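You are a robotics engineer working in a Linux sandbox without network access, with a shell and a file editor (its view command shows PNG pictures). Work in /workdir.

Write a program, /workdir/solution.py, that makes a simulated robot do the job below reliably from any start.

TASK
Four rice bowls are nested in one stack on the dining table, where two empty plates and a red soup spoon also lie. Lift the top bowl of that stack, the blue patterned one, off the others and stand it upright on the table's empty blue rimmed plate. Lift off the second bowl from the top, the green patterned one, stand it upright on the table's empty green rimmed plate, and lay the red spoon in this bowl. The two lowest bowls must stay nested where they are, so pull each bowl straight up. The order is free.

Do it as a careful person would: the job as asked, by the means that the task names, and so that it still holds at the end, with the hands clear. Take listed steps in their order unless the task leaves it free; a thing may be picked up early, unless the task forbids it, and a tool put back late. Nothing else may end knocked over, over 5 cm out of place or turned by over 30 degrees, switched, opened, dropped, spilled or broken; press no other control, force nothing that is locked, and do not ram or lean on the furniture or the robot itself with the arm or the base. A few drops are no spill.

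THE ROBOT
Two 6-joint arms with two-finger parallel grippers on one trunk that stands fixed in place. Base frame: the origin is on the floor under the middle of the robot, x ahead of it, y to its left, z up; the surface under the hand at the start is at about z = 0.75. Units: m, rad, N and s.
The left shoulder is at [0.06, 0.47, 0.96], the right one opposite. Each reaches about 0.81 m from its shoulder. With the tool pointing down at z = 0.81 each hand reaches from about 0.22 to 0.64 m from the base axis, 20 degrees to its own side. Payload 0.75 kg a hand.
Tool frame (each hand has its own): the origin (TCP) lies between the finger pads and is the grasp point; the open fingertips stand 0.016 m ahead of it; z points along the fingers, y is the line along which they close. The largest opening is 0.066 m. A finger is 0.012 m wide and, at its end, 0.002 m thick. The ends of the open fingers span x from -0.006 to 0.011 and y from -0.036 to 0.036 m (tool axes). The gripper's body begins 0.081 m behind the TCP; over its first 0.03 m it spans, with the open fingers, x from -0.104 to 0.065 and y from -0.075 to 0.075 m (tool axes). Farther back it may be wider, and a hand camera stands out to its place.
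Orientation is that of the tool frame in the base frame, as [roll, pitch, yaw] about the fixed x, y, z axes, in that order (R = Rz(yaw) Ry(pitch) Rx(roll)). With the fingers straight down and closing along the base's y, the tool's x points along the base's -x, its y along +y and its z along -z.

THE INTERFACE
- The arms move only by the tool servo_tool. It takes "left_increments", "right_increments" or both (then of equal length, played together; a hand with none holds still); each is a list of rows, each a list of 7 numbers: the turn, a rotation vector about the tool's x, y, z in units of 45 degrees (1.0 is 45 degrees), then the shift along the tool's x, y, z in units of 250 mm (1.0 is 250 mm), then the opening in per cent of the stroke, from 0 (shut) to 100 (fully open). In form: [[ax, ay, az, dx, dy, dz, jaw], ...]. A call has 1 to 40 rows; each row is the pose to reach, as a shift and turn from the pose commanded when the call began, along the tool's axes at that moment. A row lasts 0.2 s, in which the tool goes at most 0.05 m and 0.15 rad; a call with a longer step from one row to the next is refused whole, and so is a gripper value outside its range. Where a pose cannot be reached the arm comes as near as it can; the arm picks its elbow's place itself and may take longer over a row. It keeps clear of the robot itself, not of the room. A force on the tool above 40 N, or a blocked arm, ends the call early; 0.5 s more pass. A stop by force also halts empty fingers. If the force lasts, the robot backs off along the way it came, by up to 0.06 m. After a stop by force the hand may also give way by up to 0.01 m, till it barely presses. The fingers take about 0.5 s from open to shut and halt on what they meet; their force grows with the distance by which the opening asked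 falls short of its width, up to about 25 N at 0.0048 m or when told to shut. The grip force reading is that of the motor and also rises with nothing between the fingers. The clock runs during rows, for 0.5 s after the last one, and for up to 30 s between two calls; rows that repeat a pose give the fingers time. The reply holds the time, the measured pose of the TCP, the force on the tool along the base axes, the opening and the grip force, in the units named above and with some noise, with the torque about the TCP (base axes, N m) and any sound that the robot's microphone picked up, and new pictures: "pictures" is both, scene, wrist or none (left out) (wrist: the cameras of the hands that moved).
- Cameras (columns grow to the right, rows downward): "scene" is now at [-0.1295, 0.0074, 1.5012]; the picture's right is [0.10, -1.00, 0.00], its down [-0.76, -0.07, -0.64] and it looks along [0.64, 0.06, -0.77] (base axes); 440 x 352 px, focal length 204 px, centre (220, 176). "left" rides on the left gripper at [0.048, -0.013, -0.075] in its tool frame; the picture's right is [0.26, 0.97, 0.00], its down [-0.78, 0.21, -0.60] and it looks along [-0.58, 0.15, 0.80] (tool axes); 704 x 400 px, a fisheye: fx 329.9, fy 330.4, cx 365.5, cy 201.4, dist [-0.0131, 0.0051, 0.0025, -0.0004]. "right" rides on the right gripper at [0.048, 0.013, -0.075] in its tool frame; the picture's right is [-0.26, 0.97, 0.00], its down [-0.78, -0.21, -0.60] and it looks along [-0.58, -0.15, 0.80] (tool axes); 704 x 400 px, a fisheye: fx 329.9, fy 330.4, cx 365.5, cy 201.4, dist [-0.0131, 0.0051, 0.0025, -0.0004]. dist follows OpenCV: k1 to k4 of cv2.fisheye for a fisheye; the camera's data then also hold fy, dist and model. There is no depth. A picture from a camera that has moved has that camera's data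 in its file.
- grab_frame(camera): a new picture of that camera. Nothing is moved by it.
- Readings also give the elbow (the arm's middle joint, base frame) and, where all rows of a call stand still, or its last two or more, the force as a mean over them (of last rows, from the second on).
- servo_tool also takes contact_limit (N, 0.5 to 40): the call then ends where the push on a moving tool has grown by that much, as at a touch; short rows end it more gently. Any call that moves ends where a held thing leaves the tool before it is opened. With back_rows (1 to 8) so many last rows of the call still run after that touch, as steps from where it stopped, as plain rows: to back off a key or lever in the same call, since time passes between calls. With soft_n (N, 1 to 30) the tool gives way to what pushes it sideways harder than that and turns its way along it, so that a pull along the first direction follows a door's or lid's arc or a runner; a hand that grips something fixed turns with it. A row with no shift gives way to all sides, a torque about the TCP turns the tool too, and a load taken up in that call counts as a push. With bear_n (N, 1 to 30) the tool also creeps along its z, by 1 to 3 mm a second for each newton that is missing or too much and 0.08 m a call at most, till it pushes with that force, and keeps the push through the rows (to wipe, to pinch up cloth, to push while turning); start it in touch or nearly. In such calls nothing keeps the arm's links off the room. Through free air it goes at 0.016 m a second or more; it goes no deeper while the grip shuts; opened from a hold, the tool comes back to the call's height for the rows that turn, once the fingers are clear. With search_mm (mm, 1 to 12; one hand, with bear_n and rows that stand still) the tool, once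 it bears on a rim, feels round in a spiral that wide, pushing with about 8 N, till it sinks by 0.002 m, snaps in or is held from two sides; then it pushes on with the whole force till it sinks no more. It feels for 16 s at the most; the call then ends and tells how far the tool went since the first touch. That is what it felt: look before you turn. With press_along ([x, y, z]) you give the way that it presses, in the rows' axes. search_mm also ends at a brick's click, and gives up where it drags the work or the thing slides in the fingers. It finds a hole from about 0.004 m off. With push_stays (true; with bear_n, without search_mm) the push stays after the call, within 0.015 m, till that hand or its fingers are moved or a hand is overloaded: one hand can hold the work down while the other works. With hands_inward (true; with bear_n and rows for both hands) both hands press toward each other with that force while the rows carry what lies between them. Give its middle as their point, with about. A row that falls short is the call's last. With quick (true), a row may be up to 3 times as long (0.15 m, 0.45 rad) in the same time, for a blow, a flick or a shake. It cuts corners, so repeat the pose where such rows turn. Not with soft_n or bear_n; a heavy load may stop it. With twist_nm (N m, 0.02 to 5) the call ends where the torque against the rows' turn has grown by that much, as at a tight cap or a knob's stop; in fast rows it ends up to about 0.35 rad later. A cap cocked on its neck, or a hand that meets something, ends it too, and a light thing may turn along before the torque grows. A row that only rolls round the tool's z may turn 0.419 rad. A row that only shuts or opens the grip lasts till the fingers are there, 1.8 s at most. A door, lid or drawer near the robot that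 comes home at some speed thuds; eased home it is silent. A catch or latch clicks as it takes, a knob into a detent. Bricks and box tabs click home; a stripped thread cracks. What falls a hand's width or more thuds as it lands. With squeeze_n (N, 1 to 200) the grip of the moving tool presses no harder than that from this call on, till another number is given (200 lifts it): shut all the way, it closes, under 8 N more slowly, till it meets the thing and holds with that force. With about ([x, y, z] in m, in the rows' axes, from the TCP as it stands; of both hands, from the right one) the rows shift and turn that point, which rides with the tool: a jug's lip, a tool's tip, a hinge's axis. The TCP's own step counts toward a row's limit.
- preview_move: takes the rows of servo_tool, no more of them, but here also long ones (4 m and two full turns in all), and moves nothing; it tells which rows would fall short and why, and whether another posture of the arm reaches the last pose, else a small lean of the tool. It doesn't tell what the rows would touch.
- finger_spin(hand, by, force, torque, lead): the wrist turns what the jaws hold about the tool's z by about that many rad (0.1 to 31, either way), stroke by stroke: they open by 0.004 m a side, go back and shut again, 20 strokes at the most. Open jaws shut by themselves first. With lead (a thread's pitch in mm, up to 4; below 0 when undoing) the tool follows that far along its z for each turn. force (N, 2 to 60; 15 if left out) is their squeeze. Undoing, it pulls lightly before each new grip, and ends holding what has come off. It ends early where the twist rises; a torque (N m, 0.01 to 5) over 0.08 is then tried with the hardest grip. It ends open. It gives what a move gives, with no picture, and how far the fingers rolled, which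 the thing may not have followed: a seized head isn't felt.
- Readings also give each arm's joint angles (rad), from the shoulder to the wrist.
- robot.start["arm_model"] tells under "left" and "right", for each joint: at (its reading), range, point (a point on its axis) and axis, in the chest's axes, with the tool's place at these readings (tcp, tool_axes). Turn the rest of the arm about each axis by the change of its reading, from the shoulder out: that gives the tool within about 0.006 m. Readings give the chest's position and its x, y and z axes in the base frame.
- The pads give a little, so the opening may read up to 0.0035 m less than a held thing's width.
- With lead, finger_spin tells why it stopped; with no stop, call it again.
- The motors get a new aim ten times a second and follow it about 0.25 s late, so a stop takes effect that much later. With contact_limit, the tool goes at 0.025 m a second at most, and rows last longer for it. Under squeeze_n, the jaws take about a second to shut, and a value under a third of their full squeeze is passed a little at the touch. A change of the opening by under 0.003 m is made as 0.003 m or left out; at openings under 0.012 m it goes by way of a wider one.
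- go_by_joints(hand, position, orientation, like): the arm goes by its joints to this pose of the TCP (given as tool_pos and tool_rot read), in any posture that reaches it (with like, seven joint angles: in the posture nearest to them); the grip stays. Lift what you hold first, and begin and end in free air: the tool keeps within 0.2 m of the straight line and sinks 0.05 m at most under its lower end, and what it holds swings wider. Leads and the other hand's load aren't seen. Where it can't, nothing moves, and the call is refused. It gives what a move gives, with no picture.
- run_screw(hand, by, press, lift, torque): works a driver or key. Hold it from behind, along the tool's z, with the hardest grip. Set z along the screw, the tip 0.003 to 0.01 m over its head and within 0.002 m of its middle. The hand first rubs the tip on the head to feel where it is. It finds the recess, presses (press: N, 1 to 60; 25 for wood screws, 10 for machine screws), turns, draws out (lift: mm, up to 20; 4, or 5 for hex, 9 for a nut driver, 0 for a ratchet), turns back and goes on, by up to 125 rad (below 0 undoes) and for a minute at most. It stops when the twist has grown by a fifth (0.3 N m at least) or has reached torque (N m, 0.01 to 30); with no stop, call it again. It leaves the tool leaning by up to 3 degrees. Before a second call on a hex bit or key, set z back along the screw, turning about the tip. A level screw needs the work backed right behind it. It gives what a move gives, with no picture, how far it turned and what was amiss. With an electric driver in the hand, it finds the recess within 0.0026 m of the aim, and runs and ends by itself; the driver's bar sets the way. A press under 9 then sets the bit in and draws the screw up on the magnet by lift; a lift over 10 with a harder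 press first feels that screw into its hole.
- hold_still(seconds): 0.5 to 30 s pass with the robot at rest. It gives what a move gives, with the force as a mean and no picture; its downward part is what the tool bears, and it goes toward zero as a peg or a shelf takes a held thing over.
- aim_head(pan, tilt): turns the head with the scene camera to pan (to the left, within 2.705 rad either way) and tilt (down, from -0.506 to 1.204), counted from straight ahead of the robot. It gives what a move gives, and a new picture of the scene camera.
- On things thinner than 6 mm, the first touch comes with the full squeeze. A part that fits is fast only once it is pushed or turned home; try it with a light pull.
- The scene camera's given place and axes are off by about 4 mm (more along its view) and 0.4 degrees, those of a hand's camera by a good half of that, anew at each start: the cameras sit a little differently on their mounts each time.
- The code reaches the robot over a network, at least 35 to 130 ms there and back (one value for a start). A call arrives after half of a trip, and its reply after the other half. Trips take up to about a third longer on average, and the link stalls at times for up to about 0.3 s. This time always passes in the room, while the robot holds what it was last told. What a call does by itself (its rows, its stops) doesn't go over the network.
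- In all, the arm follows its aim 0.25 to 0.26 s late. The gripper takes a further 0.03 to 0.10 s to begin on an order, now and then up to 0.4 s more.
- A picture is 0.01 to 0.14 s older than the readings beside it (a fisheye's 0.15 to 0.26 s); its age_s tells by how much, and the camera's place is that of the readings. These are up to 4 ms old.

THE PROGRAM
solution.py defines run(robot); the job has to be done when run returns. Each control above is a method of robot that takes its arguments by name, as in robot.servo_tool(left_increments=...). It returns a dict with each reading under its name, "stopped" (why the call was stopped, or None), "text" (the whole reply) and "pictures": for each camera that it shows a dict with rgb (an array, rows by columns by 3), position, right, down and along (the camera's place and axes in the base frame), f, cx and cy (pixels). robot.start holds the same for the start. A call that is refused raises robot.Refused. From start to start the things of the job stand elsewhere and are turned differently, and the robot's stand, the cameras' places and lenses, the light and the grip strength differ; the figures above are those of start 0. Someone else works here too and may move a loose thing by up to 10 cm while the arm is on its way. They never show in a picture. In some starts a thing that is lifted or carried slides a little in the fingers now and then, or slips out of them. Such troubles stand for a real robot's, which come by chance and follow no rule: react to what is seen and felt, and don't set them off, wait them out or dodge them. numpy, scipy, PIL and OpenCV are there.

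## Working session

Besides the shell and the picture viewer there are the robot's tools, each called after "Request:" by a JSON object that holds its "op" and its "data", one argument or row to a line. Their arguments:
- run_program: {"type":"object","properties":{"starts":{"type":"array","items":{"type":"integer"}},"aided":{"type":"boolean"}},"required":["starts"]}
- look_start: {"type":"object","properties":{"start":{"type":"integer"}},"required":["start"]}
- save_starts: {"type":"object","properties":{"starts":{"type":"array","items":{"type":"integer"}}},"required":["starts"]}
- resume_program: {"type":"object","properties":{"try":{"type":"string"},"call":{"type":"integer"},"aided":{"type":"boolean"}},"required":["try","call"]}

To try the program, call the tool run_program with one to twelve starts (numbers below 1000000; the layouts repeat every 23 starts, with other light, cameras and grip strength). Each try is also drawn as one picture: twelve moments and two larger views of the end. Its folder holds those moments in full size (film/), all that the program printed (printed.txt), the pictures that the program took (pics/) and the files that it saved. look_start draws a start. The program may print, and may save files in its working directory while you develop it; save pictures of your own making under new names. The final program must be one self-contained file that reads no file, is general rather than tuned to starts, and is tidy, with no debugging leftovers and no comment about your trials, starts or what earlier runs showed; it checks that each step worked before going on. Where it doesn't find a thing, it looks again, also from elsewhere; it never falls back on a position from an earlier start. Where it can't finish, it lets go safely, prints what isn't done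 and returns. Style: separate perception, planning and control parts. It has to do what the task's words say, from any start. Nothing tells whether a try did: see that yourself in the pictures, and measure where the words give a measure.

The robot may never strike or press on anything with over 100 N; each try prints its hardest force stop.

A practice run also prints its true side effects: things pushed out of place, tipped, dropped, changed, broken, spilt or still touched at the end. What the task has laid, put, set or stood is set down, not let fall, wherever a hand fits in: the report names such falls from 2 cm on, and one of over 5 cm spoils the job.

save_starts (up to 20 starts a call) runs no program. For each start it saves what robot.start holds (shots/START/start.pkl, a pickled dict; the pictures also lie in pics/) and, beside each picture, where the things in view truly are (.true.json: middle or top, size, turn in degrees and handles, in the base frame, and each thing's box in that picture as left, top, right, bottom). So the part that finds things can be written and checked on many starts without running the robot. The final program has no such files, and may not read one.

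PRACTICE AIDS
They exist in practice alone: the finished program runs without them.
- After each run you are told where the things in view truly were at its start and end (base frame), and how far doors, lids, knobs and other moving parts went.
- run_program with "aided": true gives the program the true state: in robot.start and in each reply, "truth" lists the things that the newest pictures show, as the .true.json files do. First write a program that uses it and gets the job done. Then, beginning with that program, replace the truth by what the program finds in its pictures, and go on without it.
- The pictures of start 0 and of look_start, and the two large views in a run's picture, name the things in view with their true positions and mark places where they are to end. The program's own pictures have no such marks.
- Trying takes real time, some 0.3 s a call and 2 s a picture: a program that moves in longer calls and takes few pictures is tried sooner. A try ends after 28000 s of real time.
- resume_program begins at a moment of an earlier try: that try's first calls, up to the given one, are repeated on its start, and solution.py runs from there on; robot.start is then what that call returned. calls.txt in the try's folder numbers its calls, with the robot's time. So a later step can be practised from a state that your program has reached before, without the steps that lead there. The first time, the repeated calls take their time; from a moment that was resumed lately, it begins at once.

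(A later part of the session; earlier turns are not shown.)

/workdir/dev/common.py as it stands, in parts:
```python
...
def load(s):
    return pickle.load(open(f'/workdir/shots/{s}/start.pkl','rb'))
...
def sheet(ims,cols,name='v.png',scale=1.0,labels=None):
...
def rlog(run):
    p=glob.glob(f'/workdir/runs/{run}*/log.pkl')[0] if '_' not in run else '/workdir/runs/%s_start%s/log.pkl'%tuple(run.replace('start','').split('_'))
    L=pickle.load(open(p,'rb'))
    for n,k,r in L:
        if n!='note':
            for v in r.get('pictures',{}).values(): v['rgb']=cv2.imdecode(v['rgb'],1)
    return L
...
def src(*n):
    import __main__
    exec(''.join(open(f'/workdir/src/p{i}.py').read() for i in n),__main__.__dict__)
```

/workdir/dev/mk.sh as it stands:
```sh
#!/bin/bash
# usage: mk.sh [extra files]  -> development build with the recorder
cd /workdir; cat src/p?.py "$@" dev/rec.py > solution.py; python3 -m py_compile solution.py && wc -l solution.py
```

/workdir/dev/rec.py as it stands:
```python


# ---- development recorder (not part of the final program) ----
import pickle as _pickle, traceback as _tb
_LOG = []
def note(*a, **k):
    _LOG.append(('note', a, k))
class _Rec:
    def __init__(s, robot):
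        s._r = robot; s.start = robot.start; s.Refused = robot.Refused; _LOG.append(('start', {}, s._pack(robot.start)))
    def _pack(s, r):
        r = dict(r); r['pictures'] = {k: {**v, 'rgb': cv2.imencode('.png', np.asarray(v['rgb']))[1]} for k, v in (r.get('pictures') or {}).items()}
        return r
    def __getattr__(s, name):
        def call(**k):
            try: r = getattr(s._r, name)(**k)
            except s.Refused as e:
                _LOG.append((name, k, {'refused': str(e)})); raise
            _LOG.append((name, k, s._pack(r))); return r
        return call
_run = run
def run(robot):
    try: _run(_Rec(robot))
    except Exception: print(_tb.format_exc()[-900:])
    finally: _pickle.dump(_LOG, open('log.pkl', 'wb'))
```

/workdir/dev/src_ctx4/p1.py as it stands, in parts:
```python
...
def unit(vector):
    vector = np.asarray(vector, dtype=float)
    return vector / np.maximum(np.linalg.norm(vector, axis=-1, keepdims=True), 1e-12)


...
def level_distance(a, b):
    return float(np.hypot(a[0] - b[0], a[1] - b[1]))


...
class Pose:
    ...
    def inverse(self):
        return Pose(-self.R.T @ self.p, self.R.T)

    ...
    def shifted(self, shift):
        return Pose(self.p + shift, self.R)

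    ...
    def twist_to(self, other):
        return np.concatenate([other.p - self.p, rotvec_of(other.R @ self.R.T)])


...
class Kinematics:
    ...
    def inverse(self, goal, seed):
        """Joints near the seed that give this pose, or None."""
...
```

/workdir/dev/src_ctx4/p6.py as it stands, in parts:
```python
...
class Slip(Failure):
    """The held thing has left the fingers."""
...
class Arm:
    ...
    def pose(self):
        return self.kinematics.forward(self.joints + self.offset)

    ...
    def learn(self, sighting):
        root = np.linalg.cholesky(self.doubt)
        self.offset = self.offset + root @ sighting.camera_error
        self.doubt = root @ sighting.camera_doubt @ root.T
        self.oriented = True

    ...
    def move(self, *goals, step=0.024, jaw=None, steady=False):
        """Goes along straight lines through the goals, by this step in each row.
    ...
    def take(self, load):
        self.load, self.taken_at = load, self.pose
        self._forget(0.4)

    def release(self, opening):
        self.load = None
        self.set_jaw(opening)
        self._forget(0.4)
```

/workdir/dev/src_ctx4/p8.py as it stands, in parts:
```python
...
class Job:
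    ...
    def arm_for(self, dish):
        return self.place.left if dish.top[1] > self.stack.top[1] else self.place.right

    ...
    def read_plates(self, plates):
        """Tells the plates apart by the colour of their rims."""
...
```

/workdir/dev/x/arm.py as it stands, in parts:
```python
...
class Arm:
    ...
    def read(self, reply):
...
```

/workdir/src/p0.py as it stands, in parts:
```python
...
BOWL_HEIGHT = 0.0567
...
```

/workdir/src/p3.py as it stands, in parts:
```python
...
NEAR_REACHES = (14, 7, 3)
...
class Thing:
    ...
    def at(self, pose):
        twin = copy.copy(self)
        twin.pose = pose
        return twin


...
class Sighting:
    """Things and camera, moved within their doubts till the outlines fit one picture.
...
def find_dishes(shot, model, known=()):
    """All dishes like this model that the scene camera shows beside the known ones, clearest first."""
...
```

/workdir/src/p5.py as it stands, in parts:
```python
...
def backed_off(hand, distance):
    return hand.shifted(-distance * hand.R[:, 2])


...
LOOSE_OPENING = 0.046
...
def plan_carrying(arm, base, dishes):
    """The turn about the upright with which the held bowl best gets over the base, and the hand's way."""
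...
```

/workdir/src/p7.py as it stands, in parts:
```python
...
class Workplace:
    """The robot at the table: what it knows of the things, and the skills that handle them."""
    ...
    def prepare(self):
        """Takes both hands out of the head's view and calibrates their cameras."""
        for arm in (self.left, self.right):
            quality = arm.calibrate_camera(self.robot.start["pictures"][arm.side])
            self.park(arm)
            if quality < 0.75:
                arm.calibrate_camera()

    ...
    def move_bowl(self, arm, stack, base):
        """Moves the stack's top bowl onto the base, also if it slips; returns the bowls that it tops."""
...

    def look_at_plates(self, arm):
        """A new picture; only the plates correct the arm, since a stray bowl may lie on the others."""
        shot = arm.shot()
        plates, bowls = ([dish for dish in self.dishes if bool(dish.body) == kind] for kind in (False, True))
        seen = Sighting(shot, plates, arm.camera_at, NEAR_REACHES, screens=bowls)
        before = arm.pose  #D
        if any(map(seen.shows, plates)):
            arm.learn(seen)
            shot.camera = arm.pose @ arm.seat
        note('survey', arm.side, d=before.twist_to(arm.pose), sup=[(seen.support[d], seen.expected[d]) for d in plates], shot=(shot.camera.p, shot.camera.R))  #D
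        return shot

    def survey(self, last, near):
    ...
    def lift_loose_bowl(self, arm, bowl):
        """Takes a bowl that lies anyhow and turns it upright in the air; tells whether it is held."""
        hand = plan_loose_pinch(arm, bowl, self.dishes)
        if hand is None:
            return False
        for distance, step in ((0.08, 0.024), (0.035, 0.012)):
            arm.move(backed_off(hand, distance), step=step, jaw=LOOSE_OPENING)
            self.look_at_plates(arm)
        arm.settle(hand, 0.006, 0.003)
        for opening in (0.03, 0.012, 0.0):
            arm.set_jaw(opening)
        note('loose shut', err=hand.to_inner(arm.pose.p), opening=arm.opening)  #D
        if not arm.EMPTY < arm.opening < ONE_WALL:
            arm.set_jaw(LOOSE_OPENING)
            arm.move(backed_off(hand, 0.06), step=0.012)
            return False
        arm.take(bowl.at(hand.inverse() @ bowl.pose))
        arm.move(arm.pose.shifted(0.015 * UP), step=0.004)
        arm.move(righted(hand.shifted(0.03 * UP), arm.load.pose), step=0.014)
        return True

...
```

Request:
{"op": "run_program", "data": {
  "starts": [23,24,25,27,28,31],
  "aided": true
}}

```text
start 23: the program ran to its end; ended at 104 s after 62 calls; force stops 0; side effects: none; picture: runs/028_start23/film.png
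truly, at the start (base frame, m): blue flower rice bowl middle [0.42, 0.01, 0.81], turned 90.0 degrees; blue rimmed side plate middle [0.415, -0.155, 0.761], turned 90.0 degrees; green flower rice bowl middle [0.42, 0.01, 0.789], turned 90.0 degrees; green rimmed side plate middle [0.415, 0.18, 0.761], turned 90.0 degrees; melamine soup spoon middle [0.571, 0.139, 0.763], turned -90.0 degrees; red blessing rice bowl middle [0.42, 0.01, 0.8], turned 90.0 degrees; brown blessing rice bowl middle [0.42, 0.01, 0.779], turned 90.0 degrees; china soup spoon middle [0.428, -0.26, 0.763], turned -180.0 degrees; gas can lock lever middle [0.607, -0.082, 0.803], slid to 0.0 (shut 0.0, open 0.025); red lacquer chopstick middle [0.47, 0.296, 0.753], turned -180.0 degrees; red lacquer chopstick middle [0.47, 0.31, 0.753], turned -180.0 degrees; cassette stove knob middle [0.609, -0.14, 0.79], turned to 0.0 degrees (shut 0.0, open 160.0)
truly, at the end (base frame, m): blue flower rice bowl middle [0.416, -0.157, 0.784], turned 90.0 degrees; blue rimmed side plate middle [0.415, -0.155, 0.761], turned 90.0 degrees; green flower rice bowl middle [0.418, 0.007, 0.789], turned 90.0 degrees; green rimmed side plate middle [0.415, 0.18, 0.761], turned 90.0 degrees; melamine soup spoon middle [0.571, 0.139, 0.763], turned -90.0 degrees; red blessing rice bowl middle [0.418, 0.007, 0.8], turned 90.0 degrees; brown blessing rice bowl middle [0.418, 0.007, 0.779], turned 90.0 degrees; china soup spoon middle [0.428, -0.26, 0.763], turned -180.0 degrees; red lacquer chopstick middle [0.47, 0.31, 0.753], turned -180.0 degrees; red lacquer chopstick middle [0.47, 0.296, 0.753], turned -180.0 degrees; bamboo chopstick middle [0.47, -0.49, 0.753], turned -180.0 degrees; bamboo chopstick middle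 [0.47, -0.504, 0.753], turned -180.0 degrees; china soup spoon middle [0.428, 0.54, 0.763], turned -180.0 degrees; green sauce dish middle [0.55, -0.29, 0.76], turned 90.0 degrees; brown sauce dish middle [0.55, 0.51, 0.76], turned 90.0 degrees; cassette stove knob middle [0.609, -0.14, 0.79], turned to 0.0 degrees (shut 0.0, open 160.0)
truly, parts that move: gas can lock lever slides from 0 (shut) to 25 (open) mm: 0 at the start, 0 to 0 on the way, 0 at the end; cassette stove knob turns from 0 (shut) to 160 (open) degrees: 0 at the start, 0 to 0 on the way, 0 at the end
A bowl slipped from the fingers; it is looked for and taken again.
Stopped: test over.
Not done: the blue bowl upright on the blue rimmed plate.
Not done: the green bowl upright on the green rimmed plate.
Not done: the red spoon in the green bowl.

start 24: the program ran to its end; ended at 123 s after 81 calls; force stops 0; side effects: none; picture: runs/028_start24/film.png
truly, at the start (base frame, m): blue flower rice bowl middle [0.47, 0.06, 0.81], turned 89.0 degrees; blue rimmed side plate middle [0.465, -0.105, 0.761], turned 90.0 degrees; green flower rice bowl middle [0.47, 0.06, 0.789], turned 90.0 degrees; green rimmed side plate middle [0.441, 0.248, 0.761], turned 89.0 degrees; melamine soup spoon middle [0.594, 0.074, 0.763], turned 174.0 degrees; red blessing rice bowl middle [0.47, 0.06, 0.8], turned 90.0 degrees; brown blessing rice bowl middle [0.47, 0.06, 0.779], turned 90.0 degrees; red lacquer chopstick middle [0.52, 0.346, 0.753], turned -180.0 degrees; china soup spoon middle [0.478, -0.21, 0.763], turned -180.0 degrees; red lacquer chopstick middle [0.52, 0.36, 0.753], turned -180.0 degrees
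truly, at the end (base frame, m): blue flower rice bowl middle [0.465, -0.106, 0.784], turned 90.0 degrees; blue rimmed side plate middle [0.465, -0.105, 0.761], turned 90.0 degrees; green flower rice bowl middle [0.469, 0.058, 0.789], turned 90.0 degrees; green rimmed side plate middle [0.441, 0.248, 0.761], turned 89.0 degrees; melamine soup spoon middle [0.594, 0.074, 0.763], turned 174.0 degrees; red blessing rice bowl middle [0.469, 0.058, 0.8], turned 90.0 degrees; brown blessing rice bowl middle [0.469, 0.058, 0.779], turned 90.0 degrees; red lacquer chopstick middle [0.52, 0.36, 0.753], turned -180.0 degrees; red lacquer chopstick middle [0.52, 0.346, 0.753], turned -180.0 degrees; bamboo chopstick middle [0.52, -0.44, 0.753], turned -180.0 degrees; bamboo chopstick middle [0.52, -0.454, 0.753], turned -180.0 degrees; china soup spoon middle [0.478, -0.21, 0.763], turned -180.0 degrees; china soup spoon middle [0.478, 0.59, 0.763], turned -180.0 degrees; green sauce dish middle [0.6, -0.24, 0.76], turned 90.0 degrees
truly, parts that move: gas can lock lever slides from 0 (shut) to 25 (open) mm: 0 at the start, 0 to 0 on the way, 0 at the end; cassette stove knob turns from 0 (shut) to 160 (open) degrees: 0 at the start, 0 to 0 on the way, 0 at the end
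A bowl slipped from the fingers; it is looked for and taken again.
Stopped: test over.
Not done: the blue bowl upright on the blue rimmed plate.
Not done: the green bowl upright on the green rimmed plate.
Not done: the red spoon in the green bowl.

start 25: the program ran to its end; ended at 98 s after 61 calls; force stops 0; side effects: none; picture: runs/028_start25/film.png
truly, at the start (base frame, m): blue flower rice bowl middle [0.42, 0.01, 0.81], turned 90.0 degrees; blue rimmed side plate middle [0.415, -0.155, 0.761], turned 90.0 degrees; green flower rice bowl middle [0.42, 0.01, 0.789], turned 90.0 degrees; green rimmed side plate middle [0.415, 0.18, 0.761], turned 90.0 degrees; melamine soup spoon middle [0.542, 0.059, 0.763], turned -87.0 degrees; red blessing rice bowl middle [0.42, 0.01, 0.8], turned 90.0 degrees; brown blessing rice bowl middle [0.42, 0.01, 0.779], turned 90.0 degrees; china soup spoon middle [0.428, -0.26, 0.763], turned -180.0 degrees; gas can lock lever middle [0.607, -0.082, 0.803], slid to 0.0 (shut 0.0, open 0.025); cassette stove knob middle [0.609, -0.14, 0.79], turned to 0.0 degrees (shut 0.0, open 160.0); green sauce dish middle [0.55, -0.29, 0.76], turned 90.0 degrees; red lacquer chopstick middle [0.47, 0.296, 0.753], turned -180.0 degrees; red lacquer chopstick middle [0.47, 0.31, 0.753], turned -180.0 degrees; stove gas cartridge middle [0.755, -0.142, 0.855], turned -90.0 degrees
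truly, at the end (base frame, m): blue flower rice bowl middle [0.415, -0.152, 0.784], turned 44.0 degrees; blue rimmed side plate middle [0.415, -0.155, 0.761], turned 89.0 degrees; green flower rice bowl middle [0.418, 0.006, 0.789], turned 90.0 degrees; green rimmed side plate middle [0.415, 0.18, 0.761], turned 90.0 degrees; melamine soup spoon middle [0.542, 0.059, 0.763], turned -87.0 degrees; red blessing rice bowl middle [0.418, 0.006, 0.8], turned 90.0 degrees; brown blessing rice bowl middle [0.418, 0.006, 0.779], turned 90.0 degrees; china soup spoon middle [0.428, -0.26, 0.763], turned -180.0 degrees; red lacquer chopstick middle [0.47, 0.31, 0.753], turned -180.0 degrees; red lacquer chopstick middle [0.47, 0.296, 0.753], turned -180.0 degrees; bamboo chopstick middle [0.47, -0.49, 0.753], turned -180.0 degrees; bamboo chopstick middle [0.47, -0.504, 0.753], turned -180.0 degrees; china soup spoon middle [0.428, 0.54, 0.763], turned -180.0 degrees; green sauce dish middle [0.55, -0.29, 0.76], turned 90.0 degrees; brown sauce dish middle [0.55, 0.51, 0.76], turned 90.0 degrees; cassette stove knob middle [0.609, -0.14, 0.79], turned to 0.0 degrees (shut 0.0, open 160.0)
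truly, parts that move: gas can lock lever slides from 0 (shut) to 25 (open) mm: 0 at the start, 0 to 0 on the way, 0 at the end; cassette stove knob turns from 0 (shut) to 160 (open) degrees: 0 at the start, 0 to 0 on the way, 0 at the end
A bowl slipped from the fingers; it is looked for and taken again.
Stopped: test over.
Not done: the blue bowl upright on the blue rimmed plate.
Not done: the green bowl upright on the green rimmed plate.
Not done: the red spoon in the green bowl.

start 27: the program ran to its end; ended at 98 s after 60 calls; force stops 0; side effects: none; picture: runs/028_start27/film.png
truly, at the start (base frame, m): blue flower rice bowl middle [0.42, 0.01, 0.81], turned 90.0 degrees; blue rimmed side plate middle [0.439, -0.147, 0.761], turned 4.0 degrees; green flower rice bowl middle [0.42, 0.01, 0.789], turned 90.0 degrees; green rimmed side plate middle [0.415, 0.18, 0.761], turned 90.0 degrees; melamine soup spoon middle [0.561, 0.141, 0.763], turned -56.0 degrees; red blessing rice bowl middle [0.42, 0.01, 0.8], turned 90.0 degrees; brown blessing rice bowl middle [0.42, 0.01, 0.779], turned 90.0 degrees; china soup spoon middle [0.428, -0.26, 0.763], turned -180.0 degrees; gas can lock lever middle [0.607, -0.082, 0.803], slid to 0.0 (shut 0.0, open 0.025); red lacquer chopstick middle [0.47, 0.296, 0.753], turned -180.0 degrees; red lacquer chopstick middle [0.47, 0.31, 0.753], turned -180.0 degrees; cassette stove knob middle [0.609, -0.14, 0.79], turned to 0.0 degrees (shut 0.0, open 160.0)
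truly, at the end (base frame, m): blue flower rice bowl middle [0.444, -0.152, 0.784], turned 114.0 degrees; blue rimmed side plate middle [0.44, -0.148, 0.761], turned 4.0 degrees; green flower rice bowl middle [0.418, 0.008, 0.789], turned 90.0 degrees; green rimmed side plate middle [0.415, 0.18, 0.761], turned 90.0 degrees; melamine soup spoon middle [0.561, 0.141, 0.763], turned -56.0 degrees; red blessing rice bowl middle [0.418, 0.008, 0.8], turned 89.0 degrees; brown blessing rice bowl middle [0.418, 0.008, 0.779], turned 90.0 degrees; china soup spoon middle [0.428, -0.26, 0.763], turned -180.0 degrees; red lacquer chopstick middle [0.47, 0.31, 0.753], turned -180.0 degrees; red lacquer chopstick middle [0.47, 0.296, 0.753], turned -180.0 degrees; bamboo chopstick middle [0.47, -0.49, 0.753], turned -180.0 degrees; bamboo chopstick middle [0.47, -0.504, 0.753], turned -180.0 degrees; china soup spoon middle [0.428, 0.54, 0.763], turned -180.0 degrees; green sauce dish middle [0.55, -0.29, 0.76], turned 90.0 degrees; brown sauce dish middle [0.55, 0.51, 0.76], turned 90.0 degrees; cassette stove knob middle [0.609, -0.14, 0.79], turned to 0.0 degrees (shut 0.0, open 160.0)
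truly, parts that move: gas can lock lever slides from 0 (shut) to 25 (open) mm: 0 at the start, 0 to 0 on the way, 0 at the end; cassette stove knob turns from 0 (shut) to 160 (open) degrees: 0 at the start, 0 to 0 on the way, 0 at the end
A bowl slipped from the fingers; it is looked for and taken again.
Stopped: test over.
Not done: the blue bowl upright on the blue rimmed plate.
Not done: the green bowl upright on the green rimmed plate.
Not done: the red spoon in the green bowl.

start 28: the program ran to its end; ended at 108 s after 71 calls; force stops 0; side effects: none; picture: runs/028_start28/film.png
truly, at the start (base frame, m): blue flower rice bowl middle [0.42, 0.01, 0.81], turned 90.0 degrees; blue rimmed side plate middle [0.415, -0.155, 0.761], turned 90.0 degrees; green flower rice bowl middle [0.42, 0.01, 0.789], turned 90.0 degrees; green rimmed side plate middle [0.447, 0.182, 0.761], turned 83.0 degrees; melamine soup spoon middle [0.535, 0.012, 0.763], turned -106.0 degrees; red blessing rice bowl middle [0.42, 0.01, 0.8], turned 90.0 degrees; brown blessing rice bowl middle [0.42, 0.01, 0.779], turned 90.0 degrees; red lacquer chopstick middle [0.47, 0.296, 0.753], turned -180.0 degrees; red lacquer chopstick middle [0.47, 0.31, 0.753], turned -180.0 degrees; china soup spoon middle [0.428, -0.26, 0.763], turned -180.0 degrees; gas can lock lever middle [0.607, -0.082, 0.803], slid to 0.0 (shut 0.0, open 0.025); cassette stove knob middle [0.609, -0.14, 0.79], turned to 0.0 degrees (shut 0.0, open 160.0); green sauce dish middle [0.55, -0.29, 0.76], turned 90.0 degrees; china soup spoon middle [0.428, 0.54, 0.763], turned -180.0 degrees; brown sauce dish middle [0.55, 0.51, 0.76], turned 90.0 degrees; clay hot pot middle [0.75, 0.02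, 0.89], turned 180.0 degrees
truly, at the end (base frame, m): blue flower rice bowl middle [0.405, -0.161, 0.784], turned 94.0 degrees; blue rimmed side plate middle [0.415, -0.156, 0.761], turned 91.0 degrees; green flower rice bowl middle [0.419, 0.008, 0.789], turned 91.0 degrees; green rimmed side plate middle [0.447, 0.182, 0.761], turned 83.0 degrees; melamine soup spoon middle [0.535, 0.012, 0.763], turned -106.0 degrees; red blessing rice bowl middle [0.419, 0.008, 0.8], turned 91.0 degrees; brown blessing rice bowl middle [0.419, 0.008, 0.779], turned 91.0 degrees; china soup spoon middle [0.428, -0.26, 0.763], turned -180.0 degrees; red lacquer chopstick middle [0.47, 0.31, 0.753], turned -180.0 degrees; red lacquer chopstick middle [0.47, 0.296, 0.753], turned -180.0 degrees; bamboo chopstick middle [0.47, -0.49, 0.753], turned -180.0 degrees; bamboo chopstick middle [0.47, -0.504, 0.753], turned -180.0 degrees; china soup spoon middle [0.428, 0.54, 0.763], turned -180.0 degrees; green sauce dish middle [0.55, -0.29, 0.76], turned 90.0 degrees; brown sauce dish middle [0.55, 0.51, 0.76], turned 90.0 degrees; cassette stove knob middle [0.609, -0.14, 0.79], turned to 0.0 degrees (shut 0.0, open 160.0)
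truly, parts that move: gas can lock lever slides from 0 (shut) to 25 (open) mm: 0 at the start, 0 to 0 on the way, 0 at the end; cassette stove knob turns from 0 (shut) to 160 (open) degrees: 0 at the start, 0 to 0 on the way, 0 at the end
A bowl slipped from the fingers; it is looked for and taken again.
Stopped: test over.
Not done: the blue bowl upright on the blue rimmed plate.
Not done: the green bowl upright on the green rimmed plate.
Not done: the red spoon in the green bowl.

start 31: the program ran to its end; ended at 221 s after 142 calls; force stops 0; side effects: guest bowl green tipped; guest bowl brown tipped; picture: runs/028_start31/film.png
truly, at the start (base frame, m): blue flower rice bowl middle [0.42, 0.01, 0.81], turned 90.0 degrees; blue rimmed side plate middle [0.434, -0.142, 0.761], turned -91.0 degrees; green flower rice bowl middle [0.42, 0.01, 0.789], turned 90.0 degrees; green rimmed side plate middle [0.415, 0.18, 0.761], turned 90.0 degrees; melamine soup spoon middle [0.534, 0.085, 0.763], turned -102.0 degrees; red blessing rice bowl middle [0.42, 0.01, 0.8], turned 90.0 degrees; brown blessing rice bowl middle [0.42, 0.01, 0.779], turned 90.0 degrees; red lacquer chopstick middle [0.47, 0.296, 0.753], turned -180.0 degrees; red lacquer chopstick middle [0.47, 0.31, 0.753], turned -180.0 degrees; china soup spoon middle [0.428, -0.26, 0.763], turned -180.0 degrees; gas can lock lever middle [0.607, -0.082, 0.803], slid to 0.0 (shut 0.0, open 0.025); clay hot pot middle [0.75, 0.02, 0.89], turned -180.0 degrees; cassette stove knob middle [0.609, -0.14, 0.79], turned to 0.0 degrees (shut 0.0, open 160.0); china soup spoon middle [0.428, 0.54, 0.763], turned -180.0 degrees; brown sauce dish middle [0.55, 0.51, 0.76], turned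 90.0 degrees
truly, at the end (base frame, m): blue flower rice bowl middle [0.436, -0.141, 0.784], turned 83.0 degrees; blue rimmed side plate middle [0.434, -0.142, 0.761], turned -90.0 degrees; green flower rice bowl middle [0.378, -0.018, 0.792], turned 129.0 degrees; green rimmed side plate middle [0.415, 0.18, 0.761], turned 90.0 degrees; melamine soup spoon middle [0.534, 0.085, 0.763], turned -102.0 degrees; red blessing rice bowl middle [0.436, -0.141, 0.794], turned 128.0 degrees; brown blessing rice bowl middle [0.383, -0.011, 0.786], turned 129.0 degrees; china soup spoon middle [0.428, -0.26, 0.763], turned -180.0 degrees; red lacquer chopstick middle [0.47, 0.31, 0.753], turned -180.0 degrees; red lacquer chopstick middle [0.47, 0.296, 0.753], turned -180.0 degrees; bamboo chopstick middle [0.47, -0.49, 0.753], turned -180.0 degrees; bamboo chopstick middle [0.47, -0.504, 0.753], turned -180.0 degrees; china soup spoon middle [0.428, 0.54, 0.763], turned -180.0 degrees; green sauce dish middle [0.55, -0.29, 0.76], turned 90.0 degrees; brown sauce dish middle [0.55, 0.51, 0.76], turned 90.0 degrees; cassette stove knob middle [0.609, -0.14, 0.79], turned to 0.0 degrees (shut 0.0, open 160.0)
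truly, parts that move: gas can lock lever slides from 0 (shut) to 25 (open) mm: 0 at the start, 0 to 0 on the way, 0 at the end; cassette stove knob turns from 0 (shut) to 160 (open) degrees: 0 at the start, 0 to 0 on the way, 0 at the end
Note: from the top the bowls are blue, red, green, brown; the red one is lifted aside and then nested in the lowest one.
A bowl slipped from the fingers; it is looked for and taken again.
Stopped: test over.
Not done: the bowl that was lifted aside nested in the stack again.
Not done: the green bowl upright on the green rimmed plate.
Not done: the red spoon in the green bowl.
```

```bash
cd /workdir/dev && export OMP_NUM_THREADS=1 && cat > r4.py <<'EOF'
from common import *
import sys
src(0,1)
for run in sys.argv[1:]:
    L=rlog(run); T={}; print('==',run); on=False; lastp=None
    for i,(n,k,r) in enumerate(L):
        if n!='note':
            for t in r.get('truth') or []:
                if 'rice' in t['name']: T[t['name'][:3]]=t
            if r.get('stopped'): print(i,'STOP',r['stopped'])
            continue
        ts=' '.join('%s %s/%s'%(a,np.round(np.array(t['centre'])*1e3).astype(int).tolist(),t.get('tilt')) for a,t in sorted(T.items()) if not lastp or lastp.get(a)!=(t['centre'],t.get('tilt'))).replace(', ',',')
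        if k[0]=='rims':
            R=sorted(r['rims'],key=lambda e:-e[0]); out=[]
            for s,p,Q in R:
                if all(np.linalg.norm(p-o[1])>.004 for o in out): out.append((s,p,Q))
            print(i,'rims',' | '.join('%.2f %s/%.0f'%(s,np.round((p-Q[:,2]*BOWL_HEIGHT/2)*1e3).astype(int).tolist(),np.degrees(np.arccos(Q[2,2]))) for s,p,Q in out[:4]).replace(', ',','))
        elif k[0] in('fallen','loose shut','carry','rests','drop','set','shut'):
            on|=k[0]=='drop'
            if on or k[0]=='rests':
                print(i,k[0],' '.join(f'{a} {np.round(np.array(b)*1e3,1) if a in ("err","opening","p","at") else b}' for a,b in r.items()),'##',ts); lastp={a:(t['centre'],t.get('tilt')) for a,t in T.items()}
EOF
python3 r4.py 028_{23,24,25,27,28,31} | cut -c1-220
```

```text
== 028_23
33 drop at [419.9 -14.1 844.7] ## blu [418,-20,870]/2 bro [419,9,779]/0 gre [419,9,789]/0 red [419,9,800]/0
54 rims 0.60 [419,10,811]/1 | 0.38 [406,-139,777]/41 | 0.36 [406,-141,781]/49 | 0.23 [403,-165,774]/40
55 fallen p [419.4   9.9 839.4] tilt 1 nested True ## blu [419,9,810]/0
72 shut err [-0.9  2.2 -1.2] opening 2.9 ## blu [419,8,811]/1 bro [419,8,779]/1 gre [419,8,790]/1 red [419,8,800]/1
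74 carry yaw 0 ## blu [419,3,824]/3 bro [418,7,779]/0 gre [418,7,789]/0 red [418,7,800]/0
80 set err [ 1.1 -0.1  1.7] ## blu [416,-157,784]/0
89 rests sup (81, 81) err [ 1.6 -2.  41.7] ## 
== 028_24
48 drop at [469.1  19.4 842. ] ## blu [467,16,869]/2 bro [469,58,779]/0 gre [469,58,789]/0 red [469,58,800]/0
69 rims 0.53 [467,61,812]/4 | 0.34 [453,-92,784]/53 | 0.30 [478,-108,765]/27 | 0.21 [454,-117,776]/45
70 fallen p [465.1  60.1 840.7] tilt 4 nested True ## blu [469,58,810]/1 red [469,58,800]/1
102 shut err [-0.8  1.3  0.2] opening 2.7 ## blu [468,57,811]/1 bro [469,58,779]/1 gre [469,58,789]/1 red [469,57,800]/1
104 carry yaw 0 ## blu [468,55,823]/2 bro [469,58,779]/0 gre [469,58,789]/0 red [469,58,800]/0
110 set err [0.3 0.6 3.3] ## blu [465,-106,784]/0
118 rests sup (80, 80) err [ 0.9 -1.3 41.7] ## 
== 028_25
34 drop at [417.4 -41.5 843.4] ## blu [414,-52,869]/2 bro [418,6,779]/0 gre [418,6,789]/0 red [418,6,800]/0
55 rims 0.71 [432,-132,786]/0 | 0.63 [418,13,801]/0 | 0.28 [420,-124,799]/66 | 0.24 [422,-129,781]/40
56 fallen p [ 431.4 -131.7  814.2] tilt 0 nested False ## blu [432,-139,784]/0 red [418,6,800]/1
67 loose shut err [-0.7  2.9 -0.2] opening 2.8 ## blu [429,-140,784]/2
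70 carry yaw 0 ## blu [427,-141,805]/2
76 set err [3.4 2.2 8.9] ## blu [415,-152,784]/1
85 rests sup (84, 84) err [-0.2  2.2 41.7] ## blu [415,-152,784]/0
== 028_27
33 drop at [426.3 -70.6 844.1] ## blu [425,-79,870]/2 bro [419,8,779]/0 gre [419,8,789]/0 red [419,8,800]/0
54 rims 0.53 [441,-121,783]/2 | 0.52 [417,11,799]/5 | 0.23 [425,16,825]/70 | 0.22 [431,-121,796]/70
55 fallen p [ 440.8 -122.1  811.5] tilt 2 nested False ## blu [443,-126,784]/0 bro [418,8,779]/0 gre [418,8,789]/0 red [418,8,800]/0
66 loose shut err [-0.9  4.3 -0.1] opening 2.9 ## blu [449,-127,785]/3
69 carry yaw 0 ## blu [448,-133,809]/5
75 set err [0.6 0.4 1.2] ## blu [446,-151,785]/4
84 rests sup (85, 85) err [ 4.9 -3.6 41.7] ## blu [444,-152,784]/0
== 028_28
49 drop at [414.5 -87.3 844.6] ## blu [411,-94,868]/2 bro [418,8,779]/0 gre [418,8,789]/0 red [418,8,800]/0
70 rims 0.65 [399,-118,791]/17 | 0.65 [418,10,798]/6 | 0.23 [426,-160,767]/29 | 0.22 [423,-139,777]/32
71 fallen p [ 403.  -125.6  817.8] tilt 17 nested False ## blu [401,-123,789]/17 bro [419,8,779]/0 gre [419,8,789]/0 red [419,8,800]/0
82 loose shut err [0.9 1.5 2.9] opening 3.3 ## blu [390,-126,790]/17
85 carry yaw 0 ## blu [400,-133,838]/4
91 set err [-0.1 -2.5 -0.9] ## blu [403,-162,785]/4
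100 rests sup (63, 63) err [-9.7 -5.2 41.7] ## blu [405,-161,784]/0
== 028_31
61 rests sup (87, 87) err [ 5.5 -1.6 41.7] ## blu [439,-143,784]/0 bro [419,8,779]/0 gre [419,8,789]/0 red [419,8,800]/0
81 drop at [415.6 -34.8 830.5] ## bro [419,5,779]/0 gre [419,5,789]/0 red [421,-36,856]/2
102 rims 0.71 [435,-150,784]/3 | 0.48 [352,-53,803]/34 | 0.33 [435,-129,788]/51 | 0.29 [429,-137,788]/47
103 fallen p [337.4 -46.1 826.4] tilt 34 nested False ## blu [439,-144,784]/0 bro [386,-11,786]/55 gre [379,-16,792]/55 red [359,-46,802]/33
114 loose shut err [2.9 0.4 1.8] opening 5.4 ## bro [383,-12,788]/58 gre [377,-18,793]/59 red [357,-51,800]/36
136 rims 0.72 [435,-150,784]/2 | 0.49 [352,-56,801]/32 | 0.35 [437,-135,784]/44 | 0.27 [431,-168,778]/44
137 fallen p [338.7 -49.8 824.5] tilt 32 nested False ## bro [385,-11,786]/55 gre [379,-16,792]/55 red [360,-49,802]/34
148 loose shut err [ 2.1 -0.8  1.2] opening 5.1 ## bro [381,-13,788]/59 gre [374,-20,793]/59 red [356,-59,801]/34
172 rims 0.68 [433,-150,786]/0 | 0.55 [351,-63,804]/36 | 0.30 [419,-160,785]/45 | 0.29 [429,-147,783]/40
173 fallen p [336.1 -56.3 826.7] tilt 36 nested False ## bro [383,-11,786]/55 gre [377,-17,792]/55 red [359,-55,803]/32
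184 loose shut err [ 0.5 -0.6  0.6] opening 2.7 ## bro [381,-14,788]/60 gre [375,-22,793]/61 red [362,-62,800]/38
187 carry yaw 0 ## bro [383,-11,786]/55 gre [378,-18,792]/55 red [341,-52,856]/4
193 set err [-1.6  1.2 10. ] ## blu [441,-147,784]/0 red [441,-146,802]/3
202 rests sup (95, 95) err [0. 0. 0.] ## blu [436,-141,784]/0 red [436,-141,794]/0
```

```bash
cd /workdir/dev && export OMP_NUM_THREADS=1 && cat > r5.py <<'EOF'
from common import *
import sys
src(0,1,2,3)
run=sys.argv[1]; L=rlog(run); ims=[];lab=[]
for i,(n,k,r) in enumerate(L):
    if n=='note' and int(sys.argv[2])<=i<=int(sys.argv[3]) and k[0] in('survey','look'):
        print(i,*k,r['d'][:3]*1e3,np.degrees(r['d'][3:]),r['sup'],'cam',r['shot'][0]*1e3)
        ims.append(list(L[i-1][2]['pictures'].values())[0]['rgb']); lab.append(i)
sheet(ims,4,scale=0.6,labels=lab)
EOF
python3 r5.py 028_25 34 90
```

```text
41 survey left [-1.6 -0.6  0.4] [-0.1  0.3  0. ] [(96, 154), (0, 0)] cam [ 398.7  102.4 1027.1]
44 survey left [ 0.4 -0.3 -1.7] [-0.4  0.3 -0. ] [(40, 107), (72, 72)] cam [ 318.9   66.5 1026.6]
47 survey left [-1.4  0.9  1. ] [-0.1 -0.   0.1] [(109, 150), (144, 154)] cam [ 265.8   -7.8 1038.8]
51 survey right [-2.8  3.3 -0.7] [0.4 0.4 0.5] [(107, 159), (93, 97)] cam [ 285.9  -60.2 1049.8]
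54 survey right [-1.  0.  2.] [0.  0.1 0.3] [(94, 150), (39, 39)] cam [ 322.8 -149.7 1059.1]
59 survey right [-0.3 -4.5  0.5] [-0.2 -0.1 -0.1] [(65, 113), (0, 0)] cam [ 350.8 -196.4  973.6]
62 survey right [-0.8 -1.2  0.8] [-0. -0. -0.] [(54, 90), (0, 0)] cam [ 357.3 -180.3  925. ]
73 look right [-0.6 -0.9  0.6] [-0. -0.  0.] [(43, 44), (29, 29), (0, 0)] cam [ 346.4 -186.6  920.7]
84 look right [-1.5  4.8 -4.3] [ 0.3 -0.3  0.1] [(72, 75), (85, 85), (0, 0), (84, 84)] cam [ 311.1 -220.7  975. ]
```

View /workdir/dev/v.png

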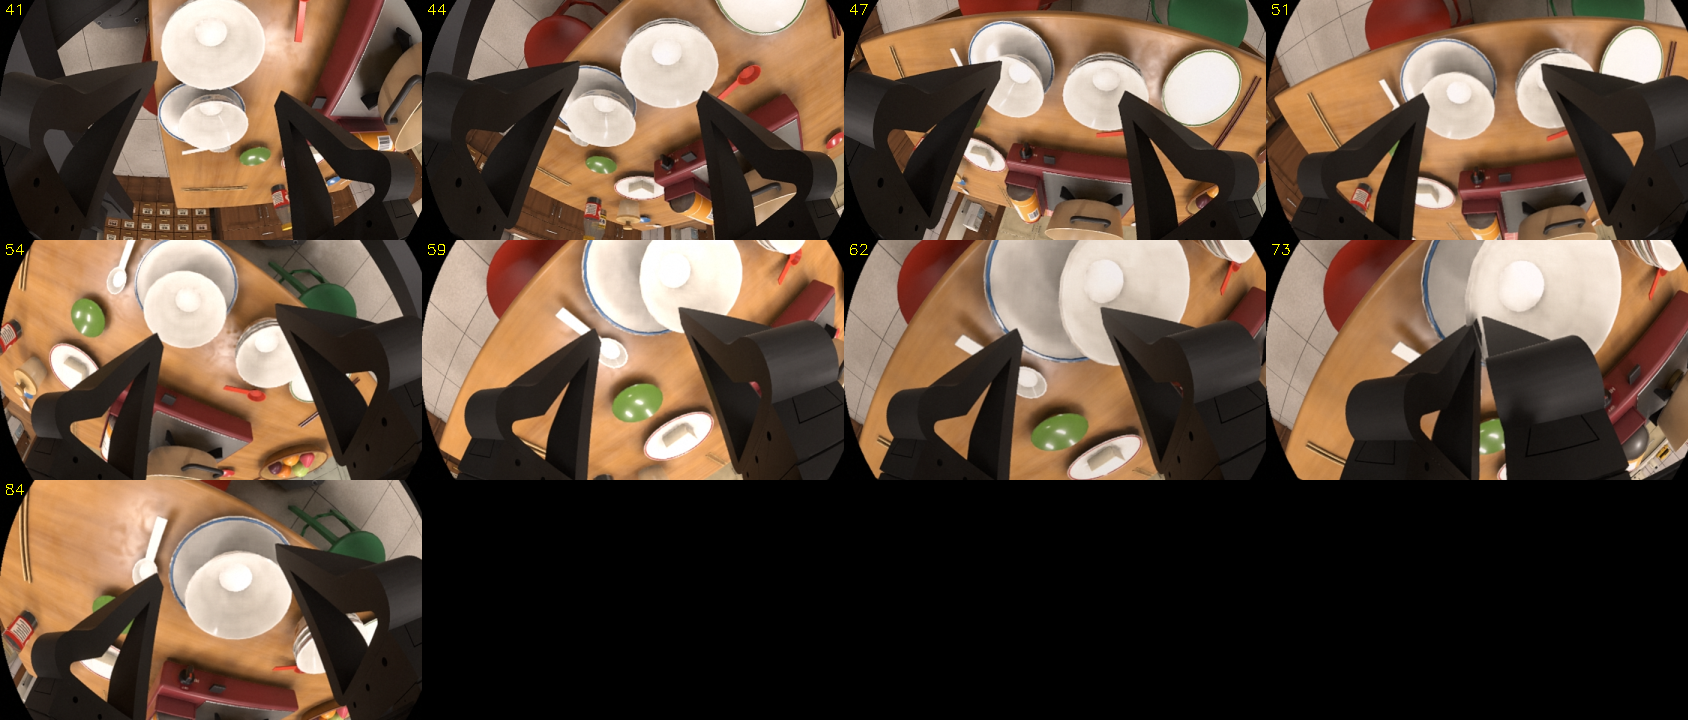

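```bash
cd /workdir && python3 - <<'EOF'
def sub(path, old, new):
    s=open(path).read(); assert s.count(old)==1,(path,old,s.count(old)); open(path,'w').write(s.replace(old,new))
sub('src/p7.py','''    def look_at_plates(self, arm):
        """A new picture; only the plates correct the arm, since a stray bowl may lie on the others."""
        shot = arm.shot()
        plates, bowls = ([dish for dish in self.dishes if bool(dish.body) == kind] for kind in (False, True))
        seen = Sighting(shot, plates, arm.camera_at, NEAR_REACHES, screens=bowls)
        before = arm.pose  #D
        if any(map(seen.shows, plates)):
            arm.learn(seen)
            shot.camera = arm.pose @ arm.seat
        note('survey', arm.side, d=before.twist_to(arm.pose), sup=[(seen.support[d], seen.expected[d]) for d in plates], shot=(shot.camera.p, shot.camera.R))  #D
        return shot
''','''    def look_at_plates(self, arm, *strays):
        """Corrects the arm by the plates and these stray bowls; a stray one may hide the other bowls."""
        shot = arm.shot()
        things = [dish for dish in self.dishes if not dish.body] + list(strays)
        seen = Sighting(shot, things, arm.camera_at, NEAR_REACHES,
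                        screens=[dish for dish in self.dishes if dish.body])
        before = arm.pose  #D
        if any(map(seen.shows, things)):
            arm.learn(seen)
            shot.camera = arm.pose @ arm.seat
        for bowl in filter(seen.shows, strays):
            bowl.pose = seen.pose[bowl]
        note('survey', arm.side, d=before.twist_to(arm.pose), sup=[(seen.support[d], seen.expected[d]) for d in things], shot=(shot.camera.p, shot.camera.R))  #D
        return shot
''')
sub('src/p7.py','''        for distance, step in ((0.08, 0.024), (0.035, 0.012)):
            arm.move(backed_off(hand, distance), step=step, jaw=LOOSE_OPENING)
            self.look_at_plates(arm)
''','''        grasp = bowl.pose.inverse() @ hand
        for distance, step in ((0.08, 0.024), (0.035, 0.012)):
            arm.move(backed_off(hand, distance), step=step, jaw=LOOSE_OPENING)
            self.look_at_plates(arm, bowl)
            hand = bowl.pose @ grasp
''')
sub('src/p7.py','''arm.take(bowl.at(hand.inverse() @ bowl.pose))''','''arm.take(bowl.at(grasp.inverse()))''')
EOF
cat > dev/x/e11.py <<'EOF'

_set_bowl = Workplace.set_bowl
def set_bowl(self, arm, base):
    at, self.drop = getattr(self, "drop", None), None
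    if at is None: return _set_bowl(self, arm, base)
    held = arm.load.pose; start = (arm.pose @ held).p
    path = plan_carrying(arm, base, self.dishes)[1]
    k = min(range(len(path)), key=lambda i: abs(level_distance((path[i] @ held).p, start) - at))
    goal = path[k].shifted(unit((path[-1].p - path[0].p) * [1, 1, 0]) * (at - level_distance((path[k] @ held).p, start)))
    arm.move(path[0], *path[:max(k, 1)], goal)
    note('drop', at=(arm.pose @ held).p, off=round(at * 1000))
    arm.release(0.012)
    raise Slip("test")
Workplace.set_bowl = set_bowl
def do(self):
    place = self.place; place.prepare(); self.read_plates(self.find_dishes())
    rng = np.random.default_rng(int(1e4 * abs(place.robot.start["left_tool_pos"][0])))
    for k in range(4):
        plate = self.plates["blue" if k % 2 == 0 else "green"]; arm = self.arm_for(plate)
        place.drop = rng.choice([rng.uniform(0.025, 0.045), rng.uniform(0.075, 0.1)])
        bowl = place.move_bowl(arm, self.stack, plate)
        if k < 3: place.move_bowl(arm, bowl, self.stack)
    self.to_do.clear()
Job.do = do
EOF
dev/mk.sh dev/x/e11.py
```

```text
1714 solution.py
```

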